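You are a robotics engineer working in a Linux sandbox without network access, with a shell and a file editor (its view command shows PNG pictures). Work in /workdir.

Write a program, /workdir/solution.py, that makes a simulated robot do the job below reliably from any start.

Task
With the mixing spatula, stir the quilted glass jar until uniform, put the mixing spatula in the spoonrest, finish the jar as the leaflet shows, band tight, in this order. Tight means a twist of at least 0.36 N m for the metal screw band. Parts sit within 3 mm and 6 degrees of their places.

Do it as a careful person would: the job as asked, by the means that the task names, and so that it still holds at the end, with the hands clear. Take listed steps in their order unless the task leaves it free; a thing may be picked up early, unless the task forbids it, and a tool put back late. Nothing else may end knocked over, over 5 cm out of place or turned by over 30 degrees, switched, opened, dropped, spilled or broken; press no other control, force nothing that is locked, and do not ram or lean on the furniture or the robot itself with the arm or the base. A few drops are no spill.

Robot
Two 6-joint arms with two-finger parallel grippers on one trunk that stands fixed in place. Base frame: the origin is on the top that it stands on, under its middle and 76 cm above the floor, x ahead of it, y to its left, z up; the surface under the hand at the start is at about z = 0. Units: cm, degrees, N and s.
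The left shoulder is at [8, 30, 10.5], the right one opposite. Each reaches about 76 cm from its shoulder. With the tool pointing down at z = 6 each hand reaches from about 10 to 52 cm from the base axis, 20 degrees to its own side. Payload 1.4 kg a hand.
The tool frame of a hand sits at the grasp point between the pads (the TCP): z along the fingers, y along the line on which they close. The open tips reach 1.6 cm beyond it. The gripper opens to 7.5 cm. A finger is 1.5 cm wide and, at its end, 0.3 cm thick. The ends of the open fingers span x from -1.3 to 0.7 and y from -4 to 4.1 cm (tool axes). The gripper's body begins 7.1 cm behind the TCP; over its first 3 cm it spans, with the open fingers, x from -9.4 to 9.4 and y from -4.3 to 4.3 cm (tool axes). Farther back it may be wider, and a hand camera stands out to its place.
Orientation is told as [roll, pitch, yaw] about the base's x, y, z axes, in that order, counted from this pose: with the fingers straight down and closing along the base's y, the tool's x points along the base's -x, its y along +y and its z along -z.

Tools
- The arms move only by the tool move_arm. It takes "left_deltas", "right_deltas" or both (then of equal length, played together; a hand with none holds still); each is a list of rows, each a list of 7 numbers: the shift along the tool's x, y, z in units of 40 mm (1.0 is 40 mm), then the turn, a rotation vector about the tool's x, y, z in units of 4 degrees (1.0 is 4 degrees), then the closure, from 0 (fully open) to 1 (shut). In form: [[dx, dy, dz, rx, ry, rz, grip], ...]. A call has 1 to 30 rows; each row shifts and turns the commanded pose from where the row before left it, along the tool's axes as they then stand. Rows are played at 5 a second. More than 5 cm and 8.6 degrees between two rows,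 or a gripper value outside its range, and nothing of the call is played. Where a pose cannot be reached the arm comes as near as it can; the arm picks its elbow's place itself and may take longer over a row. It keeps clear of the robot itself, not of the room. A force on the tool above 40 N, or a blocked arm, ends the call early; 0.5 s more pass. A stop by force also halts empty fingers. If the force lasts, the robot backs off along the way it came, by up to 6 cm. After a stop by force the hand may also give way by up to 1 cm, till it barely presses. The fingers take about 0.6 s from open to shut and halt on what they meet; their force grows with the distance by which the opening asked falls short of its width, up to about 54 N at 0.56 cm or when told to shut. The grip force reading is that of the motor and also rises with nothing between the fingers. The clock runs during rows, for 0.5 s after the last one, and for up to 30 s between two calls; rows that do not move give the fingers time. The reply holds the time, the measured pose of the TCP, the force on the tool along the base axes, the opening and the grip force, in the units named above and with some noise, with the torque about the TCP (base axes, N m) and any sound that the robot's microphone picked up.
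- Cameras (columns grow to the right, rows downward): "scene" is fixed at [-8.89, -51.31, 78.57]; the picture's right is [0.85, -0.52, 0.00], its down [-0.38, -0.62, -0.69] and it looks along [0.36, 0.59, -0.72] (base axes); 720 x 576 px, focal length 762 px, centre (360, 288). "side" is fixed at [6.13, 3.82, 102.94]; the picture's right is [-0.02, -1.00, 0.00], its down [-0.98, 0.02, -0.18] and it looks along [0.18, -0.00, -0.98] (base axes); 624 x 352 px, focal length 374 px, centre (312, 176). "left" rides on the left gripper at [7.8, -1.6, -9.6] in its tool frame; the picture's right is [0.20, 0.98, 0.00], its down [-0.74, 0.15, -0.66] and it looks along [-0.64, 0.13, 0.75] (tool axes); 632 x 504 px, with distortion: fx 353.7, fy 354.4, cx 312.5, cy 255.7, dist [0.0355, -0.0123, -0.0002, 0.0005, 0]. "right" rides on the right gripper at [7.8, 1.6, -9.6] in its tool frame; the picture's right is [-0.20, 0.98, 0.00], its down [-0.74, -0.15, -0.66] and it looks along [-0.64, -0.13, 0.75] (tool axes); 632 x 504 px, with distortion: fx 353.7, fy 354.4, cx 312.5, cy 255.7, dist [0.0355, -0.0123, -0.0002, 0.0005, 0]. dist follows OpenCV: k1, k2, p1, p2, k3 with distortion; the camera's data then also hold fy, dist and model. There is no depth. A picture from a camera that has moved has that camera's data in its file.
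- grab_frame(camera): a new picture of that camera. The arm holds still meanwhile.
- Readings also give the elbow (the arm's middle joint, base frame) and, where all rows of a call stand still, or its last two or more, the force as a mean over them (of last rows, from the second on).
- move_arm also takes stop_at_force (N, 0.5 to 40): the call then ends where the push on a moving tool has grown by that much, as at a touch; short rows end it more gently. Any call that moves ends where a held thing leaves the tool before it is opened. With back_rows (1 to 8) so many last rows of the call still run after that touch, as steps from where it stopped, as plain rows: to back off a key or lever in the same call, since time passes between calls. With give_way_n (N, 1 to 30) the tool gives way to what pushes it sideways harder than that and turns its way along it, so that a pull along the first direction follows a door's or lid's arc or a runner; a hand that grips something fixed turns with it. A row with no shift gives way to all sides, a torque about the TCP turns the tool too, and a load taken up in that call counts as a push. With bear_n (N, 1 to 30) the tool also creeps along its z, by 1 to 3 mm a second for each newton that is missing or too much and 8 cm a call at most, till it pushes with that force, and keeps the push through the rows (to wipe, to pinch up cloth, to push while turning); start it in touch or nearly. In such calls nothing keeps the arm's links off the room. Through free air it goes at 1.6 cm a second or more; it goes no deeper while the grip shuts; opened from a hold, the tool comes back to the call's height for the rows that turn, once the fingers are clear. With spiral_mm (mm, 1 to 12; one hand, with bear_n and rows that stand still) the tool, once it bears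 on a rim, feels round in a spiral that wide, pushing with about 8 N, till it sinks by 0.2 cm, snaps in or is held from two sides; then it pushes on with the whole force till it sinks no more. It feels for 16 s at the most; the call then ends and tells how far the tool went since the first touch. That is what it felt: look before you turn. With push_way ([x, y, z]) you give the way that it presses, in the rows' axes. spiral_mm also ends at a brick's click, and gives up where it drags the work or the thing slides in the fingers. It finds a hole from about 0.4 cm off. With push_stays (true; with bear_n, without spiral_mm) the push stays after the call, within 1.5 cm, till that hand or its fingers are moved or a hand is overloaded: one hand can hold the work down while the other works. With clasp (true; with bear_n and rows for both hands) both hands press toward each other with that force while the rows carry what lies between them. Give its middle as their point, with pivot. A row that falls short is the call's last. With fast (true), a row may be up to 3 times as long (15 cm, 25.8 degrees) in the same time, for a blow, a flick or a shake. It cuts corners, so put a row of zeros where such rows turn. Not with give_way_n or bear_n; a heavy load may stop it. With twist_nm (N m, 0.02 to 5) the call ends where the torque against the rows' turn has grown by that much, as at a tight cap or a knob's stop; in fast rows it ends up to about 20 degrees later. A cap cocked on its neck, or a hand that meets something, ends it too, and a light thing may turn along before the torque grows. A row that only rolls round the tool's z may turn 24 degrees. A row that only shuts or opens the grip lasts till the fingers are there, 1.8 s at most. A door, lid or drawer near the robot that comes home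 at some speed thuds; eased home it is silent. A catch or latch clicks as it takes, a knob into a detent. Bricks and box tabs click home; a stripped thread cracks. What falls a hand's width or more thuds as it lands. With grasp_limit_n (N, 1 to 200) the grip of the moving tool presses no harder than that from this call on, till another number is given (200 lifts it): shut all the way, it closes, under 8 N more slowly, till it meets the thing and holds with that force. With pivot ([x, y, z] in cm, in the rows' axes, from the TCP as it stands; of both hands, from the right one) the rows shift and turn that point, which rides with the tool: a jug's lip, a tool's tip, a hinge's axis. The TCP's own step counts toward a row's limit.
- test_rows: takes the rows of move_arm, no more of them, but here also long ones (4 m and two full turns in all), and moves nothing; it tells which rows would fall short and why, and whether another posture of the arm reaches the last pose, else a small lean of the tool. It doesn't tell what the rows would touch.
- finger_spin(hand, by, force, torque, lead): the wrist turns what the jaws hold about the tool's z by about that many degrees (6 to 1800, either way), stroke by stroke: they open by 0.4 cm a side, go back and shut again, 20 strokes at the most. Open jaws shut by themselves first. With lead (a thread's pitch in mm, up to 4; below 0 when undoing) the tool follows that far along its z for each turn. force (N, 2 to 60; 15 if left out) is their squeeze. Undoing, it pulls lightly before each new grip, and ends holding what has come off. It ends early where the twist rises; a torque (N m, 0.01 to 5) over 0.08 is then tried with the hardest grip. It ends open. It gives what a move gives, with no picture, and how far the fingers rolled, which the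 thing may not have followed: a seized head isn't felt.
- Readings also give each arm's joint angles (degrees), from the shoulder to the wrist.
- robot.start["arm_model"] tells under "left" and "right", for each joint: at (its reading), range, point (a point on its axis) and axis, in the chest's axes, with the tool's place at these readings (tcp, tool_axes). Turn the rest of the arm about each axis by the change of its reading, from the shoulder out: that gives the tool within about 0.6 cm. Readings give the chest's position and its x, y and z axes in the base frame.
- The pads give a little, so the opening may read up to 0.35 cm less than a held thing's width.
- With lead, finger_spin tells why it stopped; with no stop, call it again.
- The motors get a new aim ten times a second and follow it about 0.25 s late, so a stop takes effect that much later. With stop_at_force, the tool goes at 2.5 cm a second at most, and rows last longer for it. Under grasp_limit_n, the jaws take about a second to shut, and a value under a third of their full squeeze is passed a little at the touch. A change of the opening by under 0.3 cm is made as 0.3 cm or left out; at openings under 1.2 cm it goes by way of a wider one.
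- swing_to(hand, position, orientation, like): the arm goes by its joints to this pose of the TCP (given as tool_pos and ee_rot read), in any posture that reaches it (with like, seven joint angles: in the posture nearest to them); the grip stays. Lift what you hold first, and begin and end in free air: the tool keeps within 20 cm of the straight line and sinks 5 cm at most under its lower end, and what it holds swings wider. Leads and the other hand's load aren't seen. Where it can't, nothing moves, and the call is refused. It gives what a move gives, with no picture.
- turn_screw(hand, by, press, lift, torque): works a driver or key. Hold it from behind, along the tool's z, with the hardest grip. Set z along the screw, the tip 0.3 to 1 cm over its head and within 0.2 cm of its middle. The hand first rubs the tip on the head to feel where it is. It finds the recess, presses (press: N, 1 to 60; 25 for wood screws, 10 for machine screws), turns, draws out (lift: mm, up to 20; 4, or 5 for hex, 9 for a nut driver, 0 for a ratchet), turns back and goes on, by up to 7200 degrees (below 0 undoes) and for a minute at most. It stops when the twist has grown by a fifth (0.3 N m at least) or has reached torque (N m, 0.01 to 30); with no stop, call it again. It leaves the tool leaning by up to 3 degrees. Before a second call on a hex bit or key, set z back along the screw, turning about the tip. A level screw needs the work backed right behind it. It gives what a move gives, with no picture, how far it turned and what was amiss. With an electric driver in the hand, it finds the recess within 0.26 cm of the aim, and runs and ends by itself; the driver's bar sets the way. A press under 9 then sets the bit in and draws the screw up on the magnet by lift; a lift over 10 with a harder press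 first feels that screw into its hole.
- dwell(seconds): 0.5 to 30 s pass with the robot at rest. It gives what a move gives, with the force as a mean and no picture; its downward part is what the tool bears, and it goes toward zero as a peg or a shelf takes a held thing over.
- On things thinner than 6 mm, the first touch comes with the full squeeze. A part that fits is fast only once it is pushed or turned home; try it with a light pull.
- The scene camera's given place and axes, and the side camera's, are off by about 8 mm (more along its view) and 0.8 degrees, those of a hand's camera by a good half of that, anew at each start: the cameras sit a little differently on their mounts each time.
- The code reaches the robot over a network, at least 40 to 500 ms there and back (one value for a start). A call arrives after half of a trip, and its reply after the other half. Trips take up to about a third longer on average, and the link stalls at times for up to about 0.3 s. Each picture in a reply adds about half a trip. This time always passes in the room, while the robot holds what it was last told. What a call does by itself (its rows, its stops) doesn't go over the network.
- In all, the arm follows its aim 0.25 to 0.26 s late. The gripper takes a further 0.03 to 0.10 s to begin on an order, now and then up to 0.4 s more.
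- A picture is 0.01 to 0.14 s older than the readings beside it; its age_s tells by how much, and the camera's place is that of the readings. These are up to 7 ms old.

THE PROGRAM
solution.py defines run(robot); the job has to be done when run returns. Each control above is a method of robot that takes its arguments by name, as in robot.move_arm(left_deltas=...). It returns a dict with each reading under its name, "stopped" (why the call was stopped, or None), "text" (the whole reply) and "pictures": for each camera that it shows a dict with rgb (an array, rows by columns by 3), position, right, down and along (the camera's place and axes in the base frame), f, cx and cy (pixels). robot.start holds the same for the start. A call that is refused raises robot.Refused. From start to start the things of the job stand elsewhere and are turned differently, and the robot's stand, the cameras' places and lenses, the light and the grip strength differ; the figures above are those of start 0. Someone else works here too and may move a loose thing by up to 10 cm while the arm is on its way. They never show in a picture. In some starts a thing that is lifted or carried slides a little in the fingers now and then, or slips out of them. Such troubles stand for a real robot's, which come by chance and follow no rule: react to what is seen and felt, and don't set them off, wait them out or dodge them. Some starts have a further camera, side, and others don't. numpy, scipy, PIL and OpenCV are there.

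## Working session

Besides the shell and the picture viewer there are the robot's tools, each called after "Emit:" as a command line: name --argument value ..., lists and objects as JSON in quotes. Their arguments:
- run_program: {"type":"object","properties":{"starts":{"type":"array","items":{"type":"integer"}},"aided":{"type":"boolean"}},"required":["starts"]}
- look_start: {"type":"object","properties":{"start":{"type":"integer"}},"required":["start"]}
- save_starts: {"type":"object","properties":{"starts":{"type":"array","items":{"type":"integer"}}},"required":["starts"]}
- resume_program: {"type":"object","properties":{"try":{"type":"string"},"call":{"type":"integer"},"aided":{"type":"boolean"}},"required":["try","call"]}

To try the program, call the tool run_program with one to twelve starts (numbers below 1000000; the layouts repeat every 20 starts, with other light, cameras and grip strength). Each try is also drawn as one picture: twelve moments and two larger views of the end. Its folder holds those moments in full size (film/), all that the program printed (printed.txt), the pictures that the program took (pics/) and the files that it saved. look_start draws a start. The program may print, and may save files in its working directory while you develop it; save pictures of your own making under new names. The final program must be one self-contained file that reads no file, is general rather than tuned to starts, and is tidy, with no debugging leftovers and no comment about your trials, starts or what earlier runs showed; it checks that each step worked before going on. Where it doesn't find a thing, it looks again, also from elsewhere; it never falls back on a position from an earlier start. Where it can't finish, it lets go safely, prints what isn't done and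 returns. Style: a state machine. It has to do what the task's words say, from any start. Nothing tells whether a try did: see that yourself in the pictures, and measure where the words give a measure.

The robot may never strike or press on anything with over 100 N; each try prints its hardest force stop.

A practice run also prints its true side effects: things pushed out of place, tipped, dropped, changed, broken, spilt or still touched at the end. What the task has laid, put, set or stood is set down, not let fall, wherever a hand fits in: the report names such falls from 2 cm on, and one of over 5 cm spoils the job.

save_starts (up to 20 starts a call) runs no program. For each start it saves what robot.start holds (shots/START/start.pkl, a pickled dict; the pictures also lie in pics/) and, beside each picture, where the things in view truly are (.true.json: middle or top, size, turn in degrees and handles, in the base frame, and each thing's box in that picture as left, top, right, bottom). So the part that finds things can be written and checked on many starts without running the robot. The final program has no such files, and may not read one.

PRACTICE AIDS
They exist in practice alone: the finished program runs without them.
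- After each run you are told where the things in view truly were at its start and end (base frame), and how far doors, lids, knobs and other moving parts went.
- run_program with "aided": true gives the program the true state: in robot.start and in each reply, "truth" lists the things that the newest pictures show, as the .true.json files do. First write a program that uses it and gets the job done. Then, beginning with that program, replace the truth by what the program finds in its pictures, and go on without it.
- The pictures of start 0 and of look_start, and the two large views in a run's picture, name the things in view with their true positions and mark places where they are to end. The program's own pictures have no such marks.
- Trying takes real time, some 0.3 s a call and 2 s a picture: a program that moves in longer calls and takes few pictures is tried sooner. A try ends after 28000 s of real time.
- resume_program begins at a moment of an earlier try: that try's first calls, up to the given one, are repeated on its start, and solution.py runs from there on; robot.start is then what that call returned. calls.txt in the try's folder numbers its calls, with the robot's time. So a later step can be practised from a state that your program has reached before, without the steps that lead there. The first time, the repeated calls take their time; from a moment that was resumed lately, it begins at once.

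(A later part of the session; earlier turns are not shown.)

```bash
cd /workdir && cat src/k_machine.py && cat wrap.py && cat tmp/full.py && cat lg.sh
```

```text
# ---------------------------------------------------------------- the state machine

TRIES = 4

# state: (step, its thing, the state to go to if it fails); if it works, the next one follows.
STATES = {
    "survey the table": (lambda bench, thing: bench.survey(), None, "survey the table"),
    "take the spatula": (take_spatula, Spatula, "take the spatula"),
    "stir": (stir, Spatula, "take the spatula"),
    "lay the spatula in the spoonrest": (lay_spatula, Spatula, "take the spatula"),
    "take the lid": (take, Lid, "take the lid"),
    "lay the lid on": (lay_lid, Lid, "take the lid"),
    "centre the lid": (centre_lid, Lid, "centre the lid"),
    "take the band": (take, Band, "take the band"),
    "start the band": (start_band, Band, "centre the lid"),
    "tighten the band": (tighten_band, Band, "tighten the band"),
    "take the label": (take_label, Label, "take the label"),
    "stick the label on": (stick_label, Label, "take the label"),
    "smooth the label": (smooth_label, Label, "smooth the label"),
    "take the collar": (take, Collar, "take the collar"),
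    "fit the collar": (fit_collar, Collar, "take the collar"),
    "seat the collar": (seat_collar, Collar, "seat the collar"),
    "take the scoop": (take, Scoop, "take the scoop"),
    "stand the scoop in its ear": (stand_in_ear, Scoop, "take the scoop"),
    "take the vial": (take, Vial, "take the vial"),
    "stand the vial in its ear": (stand_in_ear, Vial, "take the vial"),
}
ORDER = [*STATES, "done"]


def attempt(action, *arguments):
    """Whether an action worked; if not, say why."""
    try:
        action(*arguments)
    except StepFailed as failure:
        print(f"  {failure}")
        return False
    return True


def work(bench, state):
    """Run the states from one on; gives the state at which it ends."""
    failures = dict.fromkeys(STATES, 0)
    while state != "done":
        step, thing, fallback = STATES[state]
        bench.tries = failures[state]
        if attempt(step, bench, thing):
            state = ORDER[ORDER.index(state) + 1]
            continue
        for arm in bench.arms:
            attempt(back_away, arm)
        failures[state] += 1
        if failures[state] == TRIES:
            break
        state = fallback
    return state


def finish(bench, state):
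    for arm in bench.arms:
        if arm.held:
            attempt(put_back, bench, arm)
        attempt(bench.park, arm)
    if state == "done":
        print("The jar is finished.")
    else:
        print("Not done:", "; ".join(ORDER[ORDER.index(state):-1]))


def run(robot):
    bench = Bench(robot)
    finish(bench, work(bench, ORDER[0]))
"""instrumented run of the state machine"""
from meas import *
import copy
KEY={'jar':'quilted','lid':'flat metal','band':'screw band','label':'scrub label','collar':'collar','scoop':'scoop','vial':'vial','spatula':'spatula','spoonrest':'spoonrest','board':'board'}
def short(n): return next((k for k,v in KEY.items() if v in n),n)
def go(robot,resume=None,until=None,scene=True,skip=(),edit=None):
    if resume:
        d=load(resume,robot);bench=d['bench'];R=bench.rig.robot;state=d['state']
    else: R=Proxy(robot);bench=Bench(R);state=ORDER[0]
    was={};fits=[];views={};cnt=[0]
    def moved(name=None,kw=None,rep=None):
        for n,t in R.truth.items():
            if n=='lid' or any(a.held and KEY[a.held.name] in n for a in bench.arms): continue
            c=np.array(t.get('centre',t.get('top')));now=(c,t.get('tilt',0),t.get('yaw',0))
            if n in was and np.linalg.norm(c-was[n][0])<.25 and abs(now[1]-was[n][1])<3 and abs(wrap(now[2]-was[n][2]))<(999 if 'band' in n else 2 if 'quilted' in n else 4): continue
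            if n in was: log('      ~',R.n,short(n),c,'y%d t%d'%(now[2],now[1]))
            was[n]=now
    moved();R.hook=moved
    look=Arm.look
    def look2(a):
        v=look(a);v.n=R.n;v.side=a.side;views[v.n]=v;return v
    Arm.look=look2
    fe=core.fit_edges;lc=core.locate
    def fe2(edges,guess,vs,spread,*a,fe=fe,**k):
        F,q=fe(edges,guess,vs,spread,*a,**k);fr=sys._getframe(1)
        if fr.f_code.co_name=='locate': return F,q
        th=fr.f_locals.get('thing') or getattr(fr.f_locals.get('arm'),'held',None)
        name=th.name if th else '?';t=R.T(KEY.get(name,'?'));c=t.get('centre',t.get('top'))
        fits.append(dict(name=name,by=fr.f_code.co_name,edges=edges,guess=guess,F=F,q=q,spread=spread,views=[v.n for v in vs],truth=t))
        if fr.f_code.co_name!='find': log('   fit',len(fits)-1,name,fr.f_code.co_name[7:],[v.side[0]+str(v.n) for v in vs],F[:3,3],'y%.0f t%.0f q%.2f'%(yaw_of(F),tilt_of(F),q),'d%.2f'%gap(F,guess)[0],'T',c,t.get('tilt') or '')
        return F,q
    import functools;core.fit_edges=fe2;core.locate=functools.partial(fe2,fe=lc)
    fd=Survey.find
    def fd2(s,th,*a,**k):
        F=fd(s,th,*a,**k);t=R.T(KEY.get(th.name,'?'));log('   find',th.name,None if F is None else '%s %d'%(F[:3,3],yaw_of(F)),'T',t.get('centre',t.get('top')),t['yaw']);return F
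    Survey.find=fd2
    def traced(owner,name,fmt):
        f=getattr(owner,name)
        def g(*a,**k):
            r=f(*a,**k);log('  ',name,R.n,fmt(a,r));return r
        setattr(owner,name,g)
    traced(Arm,'shut',lambda a,r:'%s %s'%(a[0].opening,a[0].force.round(1)))
    traced(Arm,'one_sided',lambda a,r:a[0].opening)
    traced(Arm,'land',lambda a,r:apply(a[0].pose,TIP)-apply(a[1],TIP))
    traced(Rig,'feel',lambda a,r:(a[0].left.force,a[0].right.force))
    traced(core,'hook',lambda a,r:round(r,2));traced(core,'twist_band',lambda a,r:'%.2f %s jar %s band %s'%(a[0].twist,r-a[1],R.T('quilted')['yaw'],R.T('screw band')['yaw']))
    if hasattr(core,'tint'): traced(core,'tint',lambda a,r:round(r,3))
    class End(Exception): pass
    def wrapstep(name,f):
        def g(b,th):
            if name==until: raise End
            cnt[0]+=1;rig=b.rig;rig.robot=None;pickle.dump(dict(rig=rig,bench=b,n=R.n,truth=R.truth,state=name),open('c%d.pkl'%R.n,'wb'));rig.robot=R
            log('==',name,'call',R.n,'t',R.t,time.strftime('%T'))
            if name in skip: return
            try: return f(b,th)
            except StepFailed as e: log('!!',name,R.n,e);print('!',name,R.n,end='');raise
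            finally:
                if scene and name!=ORDER[0] and not name.startswith('take'): R.grab_frame(camera='scene')
        return g
    for k,v in list(STATES.items()): STATES[k]=(wrapstep(k,v[0]),)+v[1:]
    try:
        if edit: state=edit(bench) or state
        core.finish(bench,core.work(bench,state))
    except End: print('until',R.n)
    finally:
        log('end call',R.n,'t',R.t,time.strftime('%T'),'support',[a.support for a in bench.arms])
        out={}
        for n,v in views.items(): w=copy.copy(v);w.rgb=w.grey=None;out[n]=w
        pickle.dump(dict(fits=fits,views=out),open('fits.pkl','wb'))
def fits_of(run):
    d=pickle.load(open(f'/workdir/runs/{run}/fits.pkl','rb'))
    files={s:sorted(f for f in glob.glob(f'/workdir/runs/{run}/pics/*_{s}.png') if not os.path.basename(f).startswith('000_')) for s in('left','right')}
    for s in files:
        for v,f in zip([v for n,v in sorted(d['views'].items()) if v.side==s],files[s]): v.file=f
    class V(dict):
        def __getitem__(s,n):
            v=dict.__getitem__(s,n)
            if v.rgb is None: v.rgb=cv2.imread(v.file)[:,:,::-1].copy();v.grey=cv2.cvtColor(v.rgb,cv2.COLOR_RGB2GRAY)
            return v
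    return d['fits'],V(d['views'])

def show(run,ks,size=330,cols=4):
    fits,V=fits_of(run);ims=[]
    for k in ks:
        f=fits[k];ims+=[overlay(V[n],f['edges'],f['F'],size) for n in f['views'][:2]]
    montage(ims,cols,size)
import sys; sys.path.insert(0,'/workdir')
from wrap import *
def run(robot):
    core.SWIRLS=(1,);core.ROUNDS=(1,1)
    go(robot)
#!/bin/bash
# lg.sh run from to
grep -v '^#\|find' runs/$1/log.txt | sed -n "/== $2/,/== $3/p" | sed -E 's/ t [0-9.]+ [0-9:]+$//; s/ +/ /g; s/, / /g' | cut -c1-${4:-110}
```

```bash
cd /workdir && cat src/b_arm.py
```

```text
# ---------------------------------------------------------------- the robot

JOINTS = [0, 1, 3, 4, 5, 6]          # the readings also list a joint that cannot move
FULL_OPENING, FULL_SQUEEZE = 7.5, 54
FRICTION = np.array([0.28, 0.62, 0.42, 0.42, 0.48, 0.45])   # how far a joint trails its aim
FLEX = np.array([0, 0.04, 0.04, 0.45, 0.6, 0.6])            # sag per N m of weight
PLAY = np.array([0.13, 0.025, 0.01, 0.01, 0.03, 0.035])     # slack behind each motor
STIFFNESS = np.array([80, 80, 80, 10, 10, 10])              # N m per radian
SWIVEL, SHOULDER, WRIST = np.array([[1, 0, 0, 0, 0, 0], [0, 1, 0, 0, 0, 0], [0, 0, 0, 1, 1, 1]])
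LINK_MASSES = np.array([0, 1.4, 1.0, 0.46, 0.35, 0.6])
HAND_CENTRE = (-3.4, 0, -10)
TIP = 1.55 * Z                       # the point between the fingers' ends
FINGERTIPS = np.array([[0.4, -4.0, 1.64], [0.4, 4.0, 1.64]])
FINGER = np.array([[0.7, 0, 1.6], [-0.6, 0, 1.5], [-4.5, 0, -4.1], [-9, 0, -6.5], [1.2, 0, -5.7],
                   [0.7, 0.35, 1.6], [0.9, 0.9, -1.0], [1.4, 2.8, -5.7], [1.4, 2.8, -7.2]])
PALM = np.array(list(itertools.product((-10.3, -6, -2, 1.5), (-4.3, 0, 4.3), (-7, -8.7))))
CAMERA_BODY = np.array(list(itertools.product((-1.4, 1.4), (-1.4, 1.4), (-2.6, 0.2))))
HEADROOM = 12.0                      # hands travel above this height
MAST_ROOM = 7.0                      # and this far from the robot's own mast
PARKED = np.array([0, -20, 105, 70, 90, 0.0])
SIDEWAYS = np.array([0, 0, 130, -20, 90, 90.0])             # one finger above the other


class Chain:
    """Kinematics of one arm."""

    def __init__(self, start, side):
        model = start["arm_model"][side]
        chest = pose(start["chest position"], np.array(start["chest axes"]).T)
        self.home = np.array(model["at"])[JOINTS]
        self.low, self.high = np.array(model["range"])[JOINTS].T
        self.points = apply(chest, np.array(model["point"])[JOINTS])
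        self.axes = unit(np.array(model["axis"])[JOINTS] @ chest[:3, :3].T)
        axes = Rotation.from_matrix(chest[:3, :3] @ np.array(model["tool_axes"]).T).as_matrix()
        self.tool = pose(apply(chest, model["tcp"]), axes)

    def frames(self, joints):
        """Tool pose, and a point on and the direction of each joint's axis."""
        rotation, shift = np.eye(3), np.zeros(3)
        points, axes = [], []
        for point, axis, angle in zip(self.points, self.axes, joints - self.home):
            points.append(rotation @ point + shift)
            axes.append(rotation @ axis)
            rotation = rotation @ turn(axis * angle)
            shift = points[-1] - rotation @ point
        return pose(shift, rotation) @ self.tool, np.array(points), np.array(axes)

    def forward(self, joints):
        return self.frames(joints)[0]

    def solve(self, goal, seed):
        """Joint angles near seed for a tool pose, whatever their limits, or None."""
        joints = np.array(seed, float)
        for _ in range(60):
            tool, points, axes = self.frames(joints)
            twist = cv2.Rodrigues(goal[:3, :3] @ tool[:3, :3].T)[0].ravel()
            error = np.r_[goal[:3, 3] - tool[:3, 3], 15 * twist]
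            if np.linalg.norm(error) < 1e-3:
                return joints
            jacobian = np.vstack([np.cross(axes, tool[:3, 3] - points).T, 15 * axes.T])
            step = np.degrees(np.linalg.solve(jacobian.T @ jacobian + 0.1 * np.eye(6),
                                              jacobian.T @ error))
            joints += step * min(1, 20 / np.abs(step).max())
        return None

    def margin(self, joints):
        """Distance to the nearest joint limit."""
        if joints is None:
            return -np.inf
        return np.minimum(joints - self.low, self.high - joints).min()

    def sag(self, joints):
        """How far the links' weight bends each joint beyond its reading."""
        tool, points, axes = self.frames(joints)
        centres = np.vstack([(points[:4] + points[1:5]) / 2, points[5], apply(tool, HAND_CENTRE)])
        weights = np.outer(LINK_MASSES, -0.0981 * Z)
        torques = [np.cross(centres[j:] - points[j], weights[j:]).sum(0) @ axes[j]
                   for j in range(6)]
        return FLEX * torques


class View:
    """A picture with the pose of its camera."""

    def __init__(self, picture, camera):
        self.rgb = np.ascontiguousarray(picture["rgb"], np.uint8)
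        self.grey = cv2.cvtColor(self.rgb, cv2.COLOR_RGB2GRAY)
        self.focal = np.array([picture["f"], picture.get("fy", picture["f"])], float)
        self.centre = np.array([picture["cx"], picture["cy"]], float)
        self.distortion = np.array(picture.get("dist", np.zeros(5)), float)
        self.camera = camera
        self.joints = self.tool = self.opening = None

    def project(self, points):
        local = apply(inverse(self.camera), points)
        xy = np.clip(local[..., :2] / np.maximum(local[..., 2:], 0.01), -30, 30)
        r2 = np.minimum((xy * xy).sum(-1, keepdims=True), 2)
        k1, k2 = self.distortion[:2]
        return xy * (1 + k1 * r2 + k2 * r2 * r2) * self.focal + self.centre

    def local_rays(self, pixels):
        """Unit directions of pixels in the camera's own axes."""
        raw = (np.asarray(pixels, float).reshape(-1, 1, 2) - self.centre) / self.focal
        xy = cv2.undistortPoints(raw, np.eye(3), self.distortion).reshape(-1, 2)
        return unit(np.c_[xy, np.ones(len(xy))])


def stated_camera(picture):
    axes = np.array([picture["right"], picture["down"], picture["along"]], float).T
    return pose(picture["position"], Rotation.from_matrix(axes).as_matrix())


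def tips_at(position, rotation):
    """The tool pose with the fingers' ends at a position."""
    return pose(position, rotation) @ pose(-TIP)


class Arm:
    """One arm, steered in true (calibrated) poses, with its joints' friction fed forward."""

    def __init__(self, rig, side):
        start = rig.robot.start
        self.rig, self.side = rig, side
        self.chain = Chain(start, side)
        self.base = self.chain.points[0]
        self.stated_mount = inverse(self.chain.tool) @ stated_camera(start["pictures"][side])
        self.mount, self.offsets, self.support = self.stated_mount, np.zeros(6), 0
        self.joints = self.goal = self.chain.home      # read and wanted joint angles
        self.lead = np.zeros(6)                        # the motors' aim is goal + lead
        self.slack = np.zeros(6)
        self.aim = None                                # the commanded pose, where known
        self.push, self.push_point = 0.0, TIP          # a downward push, and where it acts
        self.closure, self.squeeze = 0.0, FULL_SQUEEZE
        self.held, self.hold = None, np.eye(4)         # what it grips, and its pose in the hand
        self.askew = False                             # whether that needs a new grip
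        self.note(start)

    def note(self, reply):
        """Take in the readings of a reply."""
        def reading(name):
            return np.array(reply[f"{self.side}_{name}"], float)

        rotation = Rotation.from_euler("xyz", reading("ee_rot"), degrees=True).as_matrix() @ DOWN
        coarse = reading("joint angles")[JOINTS]
        fine = self.chain.solve(pose(reading("tool_pos"), rotation), coarse)
        joints = coarse if fine is None else fine
        self.slack = np.clip(self.slack + joints - self.joints, -PLAY, PLAY)
        self.joints = joints
        self.force = reading("mean force" if f"{self.side}_mean force" in reply else "wrist_force")
        self.torque = reading("wrist_torque")
        self.opening = float(reading("grip_width"))

    def true_pose(self, joints):
        return self.chain.forward(joints + self.chain.sag(joints) + self.offsets)

    @property
    def pose(self):
        return self.true_pose(self.joints - self.slack)

    @property
    def target(self):
        return self.true_pose(self.goal)

    def joints_for(self, tool, seed=None):
        """Readings at which the hand truly has this pose, or None."""
        if seed is None:
            swivel = heading(tool[:3, 3] - self.base) * self.chain.axes[0, 2]
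            seed = np.array([swivel, 15, 90, 55, 90, 0])
        joints = self.chain.solve(tool, seed + self.offsets)
        if joints is None:
            return None
        joints[5] = wrap(joints[5])
        return joints - self.offsets - self.chain.sag(joints)

    def posture(self, tool, seed=None):
        """Readings for a pose; where the wrist cannot bend so far, the hand leans a little."""
        axis = np.cross(direction(self.bearing_of(tool)), Z)
        for lean in np.arange(0, 15, 0.5):
            joints = self.joints_for(tips_at(apply(tool, TIP), turn(lean * axis) @ tool[:3, :3]), seed)
            if joints is not None and joints[3] < self.chain.high[3] - 1:
                break
        require(self.chain.margin(joints) >= 0,
                f"the {self.side} hand cannot reach {tool[:3, 3].round(1)}")
        return joints

    def bearing_of(self, frame):
        return heading(frame[:3, 3] - self.base)

    def margin(self, *tools):
        """Least room to a joint limit over a run of poses."""
        least, joints = np.inf, None
        for tool in tools:
            joints = self.joints_for(tool, joints)
            least = min(least, self.chain.margin(joints))
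        return least

    def may_go(self, *tools):
        """Whether the robot lets the hand through these poses; it keeps it off its own body."""
        if self.aim is None:
            self.play([], still=1)
        aims = [self.aim] + [self.chain.forward(self.joints_for(tool)) for tool in tools]
        steps = [inverse(a) @ b for a, b in zip(aims, aims[1:])]
        rows = [np.r_[step[:3, 3] / 4, turn_vector(step) / 4, self.closure].tolist() for step in steps]
        reply = self.rig.robot.test_rows(**{f"{self.side}_deltas": rows})
        return "robot's body" not in reply["text"]

    def anchor(self):
        """Give the motors an aim that is known again: where the arm stands."""
        joints = np.clip(self.joints, self.chain.low + 1, self.chain.high - 1)
        tool = self.chain.forward(joints)
        angles = Rotation.from_matrix(tool[:3, :3] @ DOWN).as_euler("xyz", degrees=True)
        try:
            self.rig.call("swing_to", hand=self.side, position=tool[:3, 3].tolist(),
                          orientation=angles.tolist(), like=np.insert(joints, 2, 0).tolist())
            self.aim = tool
        except self.rig.robot.Refused:
            self.aim = None
        self.goal, self.lead, self.push = joints, np.zeros(6), 0.0

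    def play(self, path, still=0):
        """Run through joint angles, one row each, then stand for some rows."""
        if self.aim is None:
            self.anchor()
        if self.aim is None:
            self.aim = self.chain.forward(self.goal)
        path = list(path) + [path[-1] if len(path) else self.goal] * still
        for first in range(0, len(path), 30):
            rows = []
            for goal in path[first:first + 30]:
                lead = self.lead + 5 * (goal - self.goal)
                reach = FRICTION + PLAY
                lead = np.clip(lead, np.minimum(self.lead, -reach), np.maximum(self.lead, reach))
                self.slack = np.clip(self.slack + goal - self.goal, -PLAY, PLAY)
                self.joints = self.joints + goal - self.goal
                rows.append(self.row(goal, lead))
            self.send(rows)

    def row(self, goal, lead):
        """The row to a new aim. The robot rounds rows, so the rest is carried over."""
        torques = self.levers(goal, self.push_point) @ Z * -self.push / 100
        aim = np.clip(goal + lead + np.degrees(torques / STIFFNESS),
                      self.chain.low + 0.3, self.chain.high - 0.3)
        self.goal, self.lead = goal, lead
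        step = inverse(self.aim) @ self.chain.forward(aim)
        shift, twist = step[:3, 3].round(2), turn_vector(step).round(2)
        self.aim = self.aim @ pose(shift, turn(twist))
        return [*(shift / 4).tolist(), *(twist / 4).tolist(), self.closure]

    def send(self, rows):
        try:
            reply = self.rig.call("move_arm", **{f"{self.side}_deltas": rows}, grasp_limit_n=self.squeeze)
        except self.rig.robot.Refused as refusal:
            self.anchor()
            raise StepFailed(f"a move of the {self.side} arm was refused: {refusal}")
        stopped = reply["stopped"] or any("out of reach" in key for key in reply)
        if stopped:
            self.anchor()
        if self.held and self.opening < 0.4 * self.held.width:
            lost, self.held = self.held, None
            raise StepFailed(f"the {lost.name} slipped out of the hand")
        require(not stopped, f"the {self.side} arm stopped: {reply['stopped'] or 'out of reach'}")

    def swing(self, *postures, pace=1.0, still=0):
        """Go through postures on straight lines in joint space."""
        path, last = [], self.goal
        for posture in np.array(postures, float):
            samples = [self.chain.forward(q) for q in np.linspace(last, posture, 9)]
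            length, angle = 8 * np.max([gap(a, b) for a, b in zip(samples, samples[1:])], 0)
            count = int(max(length / 2.8, angle / 6, np.abs(posture - last).max() / 8) / pace) + 1
            path += list(np.linspace(last, posture, count + 1)[1:])
            last = posture
        self.play(path, still)

    def outline(self, opening):
        """Points on the surface of the hand, in the tool's frame."""
        finger = FINGER + Y * opening / 2
        finger = np.array([(a + b) / 2 for a, b in itertools.combinations_with_replacement(finger, 2)])
        return np.vstack([finger, finger * (1, -1, 1), PALM, apply(self.mount, CAMERA_BODY)])

    def raised(self, joints):
        """A posture nearby in which the hand and its load are clear of all that stands."""
        points = self.outline(FULL_OPENING * (1 - self.closure))
        if self.held:
            points = np.vstack([points, apply(self.hold, self.held.corners())])
        for _ in range(40):
            tool = self.true_pose(joints)
            x, y, z = apply(tool, points).T
            low, close = z.min() < HEADROOM, np.hypot(x, y).min() < MAST_ROOM
            if not (low or close):
                break
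            moved = self.joints_for(shifted(tool, 0.6 * (Z if low else X)), joints)
            joints = moved if self.chain.margin(moved) > 2 else joints - (SHOULDER if low else SWIVEL)
        return joints

    def travel(self, posture, still=1):
        """Go to a posture over all that stands on the table."""
        way = [self.raised(joints) for joints in np.linspace(self.goal, posture, 10)]
        self.swing(*way, posture, still=still)

    def follow(self, tools, still=0):
        """Run through tool poses, one row each."""
        path = [self.goal]
        for tool in tools:
            path.append(self.posture(tool, path[-1]))
        self.play(path[1:], still)

    def move(self, *tools, speed=10.0, still=0):
        """Go through tool poses on straight lines, at speed cm a second."""
        path, last = [], self.target
        for tool in tools:
            length, angle = gap(last, tool)
            count = int(max(5 * length / speed, angle / min(6, 2 + speed / 2))) + 1
            path += [blend(last, tool, (k + 1) / count) for k in range(count)]
            last = tool
        self.follow(path, still)

    def shift(self, by, speed=6.0, still=0):
        self.move(shifted(self.target, by), speed=speed, still=still)

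    def settle(self, tool, point=TIP, within=0.05, tries=8):
        """Bring a point of the tool exactly over its place at the given pose.

        Only the wrist moves. It backs off and comes again each time, since a
        sticking joint does not follow a small change of its aim.
        """
        wanted, overshoot = apply(tool, point), np.zeros(6)
        for count in range(tries):
            error = (wanted - apply(self.pose, point))[:2]
            if np.linalg.norm(error) < within * (1 + count / 12):
                break
            levers = np.radians(self.levers(self.joints, point))[3:, :2]
            change = np.linalg.solve(levers @ levers.T + 0.002 * np.eye(3), levers @ error)
            goal = self.joints + np.r_[0, 0, 0, np.clip(change, -2, 2)]
            back, forth = -WRIST * (FRICTION + 0.6), WRIST * (0.8 * FRICTION - overshoot)
            self.send([self.row(goal, lead) for lead in (back, back, forth)])
            overshoot += (self.joints - goal) / (count + 2)
        self.goal, self.lead = self.joints, self.goal + self.lead - self.joints

    def dip(self, depth, point=TIP):
        """Lower a point of the tool by the shoulder alone; the other joints stay stuck."""
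        depth = max(0, depth)
        angle = -depth / np.radians(self.levers(self.joints, point))[1, 2]
        goals = np.linspace(self.joints, self.joints + SHOULDER * angle, int(depth / 0.2) + 3)
        self.send([self.row(goal, SHOULDER * FRICTION) for goal in [*goals, goals[-1], goals[-1]]])
        self.goal = self.joints

    def land(self, tool, height, point=TIP, within=0.07):
        """Come down exactly on a pose from a height over it; tells how much too high it ends."""
        joints = self.posture(tool, self.goal)
        above = self.true_pose(joints + SHOULDER * height / np.radians(self.levers(joints, point))[1, 2])
        self.move(above, speed=4)
        self.settle(above, point, within)
        self.dip(apply(self.pose, point)[2] - apply(tool, point)[2], point)
        return apply(self.pose, point)[2] - apply(tool, point)[2]

    def press(self, force, point=TIP):
        """Bear straight down on what a point of the tool touches."""
        self.push_point = point
        rows = []
        for self.push in np.linspace(self.push, force, int(abs(force - self.push) / 4) + 2):
            rows.append(self.row(self.goal, self.lead))
        self.send(rows + [self.row(self.goal, self.lead) for _ in range(3)])

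    def levers(self, joints, point):
        """How a point of the tool moves for a radian of each joint."""
        tool, points, axes = self.chain.frames(joints + self.offsets)
        return np.cross(axes, apply(tool, point) - points)

    def preset(self, width=FULL_OPENING):
        """Give the fingers an opening during the next move."""
        self.closure, self.held = float(np.clip(1 - width / FULL_OPENING, 0, 1)), None

    def open(self, width=FULL_OPENING):
        self.preset(width)
        self.play([], still=2)
        self.squeeze = FULL_SQUEEZE

    def shut(self, squeeze=FULL_SQUEEZE):
        self.closure, self.squeeze = 1.0, squeeze
        self.play([], still=4)

    def one_sided(self, widths, finger):
        """Run through openings while the finger on that side (1 or -1) stays where it is."""
        start, rows = self.target @ pose(finger * Y * FULL_OPENING * (1 - self.closure) / 2), []
        for width in widths:
            self.preset(width)
            goal = self.posture(start @ pose(-finger * Y * width / 2), self.goal)
            rows.append(self.row(goal, np.clip(self.lead + 5 * (goal - self.goal), -FRICTION, FRICTION)))
        self.send(rows)

    def look(self):
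        picture = self.rig.robot.grab_frame(camera=self.side)["pictures"][self.side]
        view = View(picture, self.pose @ self.mount)
        view.tool, view.opening = self.pose, self.opening
        view.joints = self.joints - self.slack + self.chain.sag(self.joints)
        return view


class Rig:
    """The robot with its two arms."""

    def __init__(self, robot):
        self.robot = robot
        self.left, self.right = Arm(self, "left"), Arm(self, "right")

    def call(self, name, **arguments):
        reply = getattr(self.robot, name)(**arguments)
        self.left.note(reply)
        self.right.note(reply)
        return reply

    def feel(self):
        """Take force readings at rest."""
        self.call("dwell", seconds=0.6)
```

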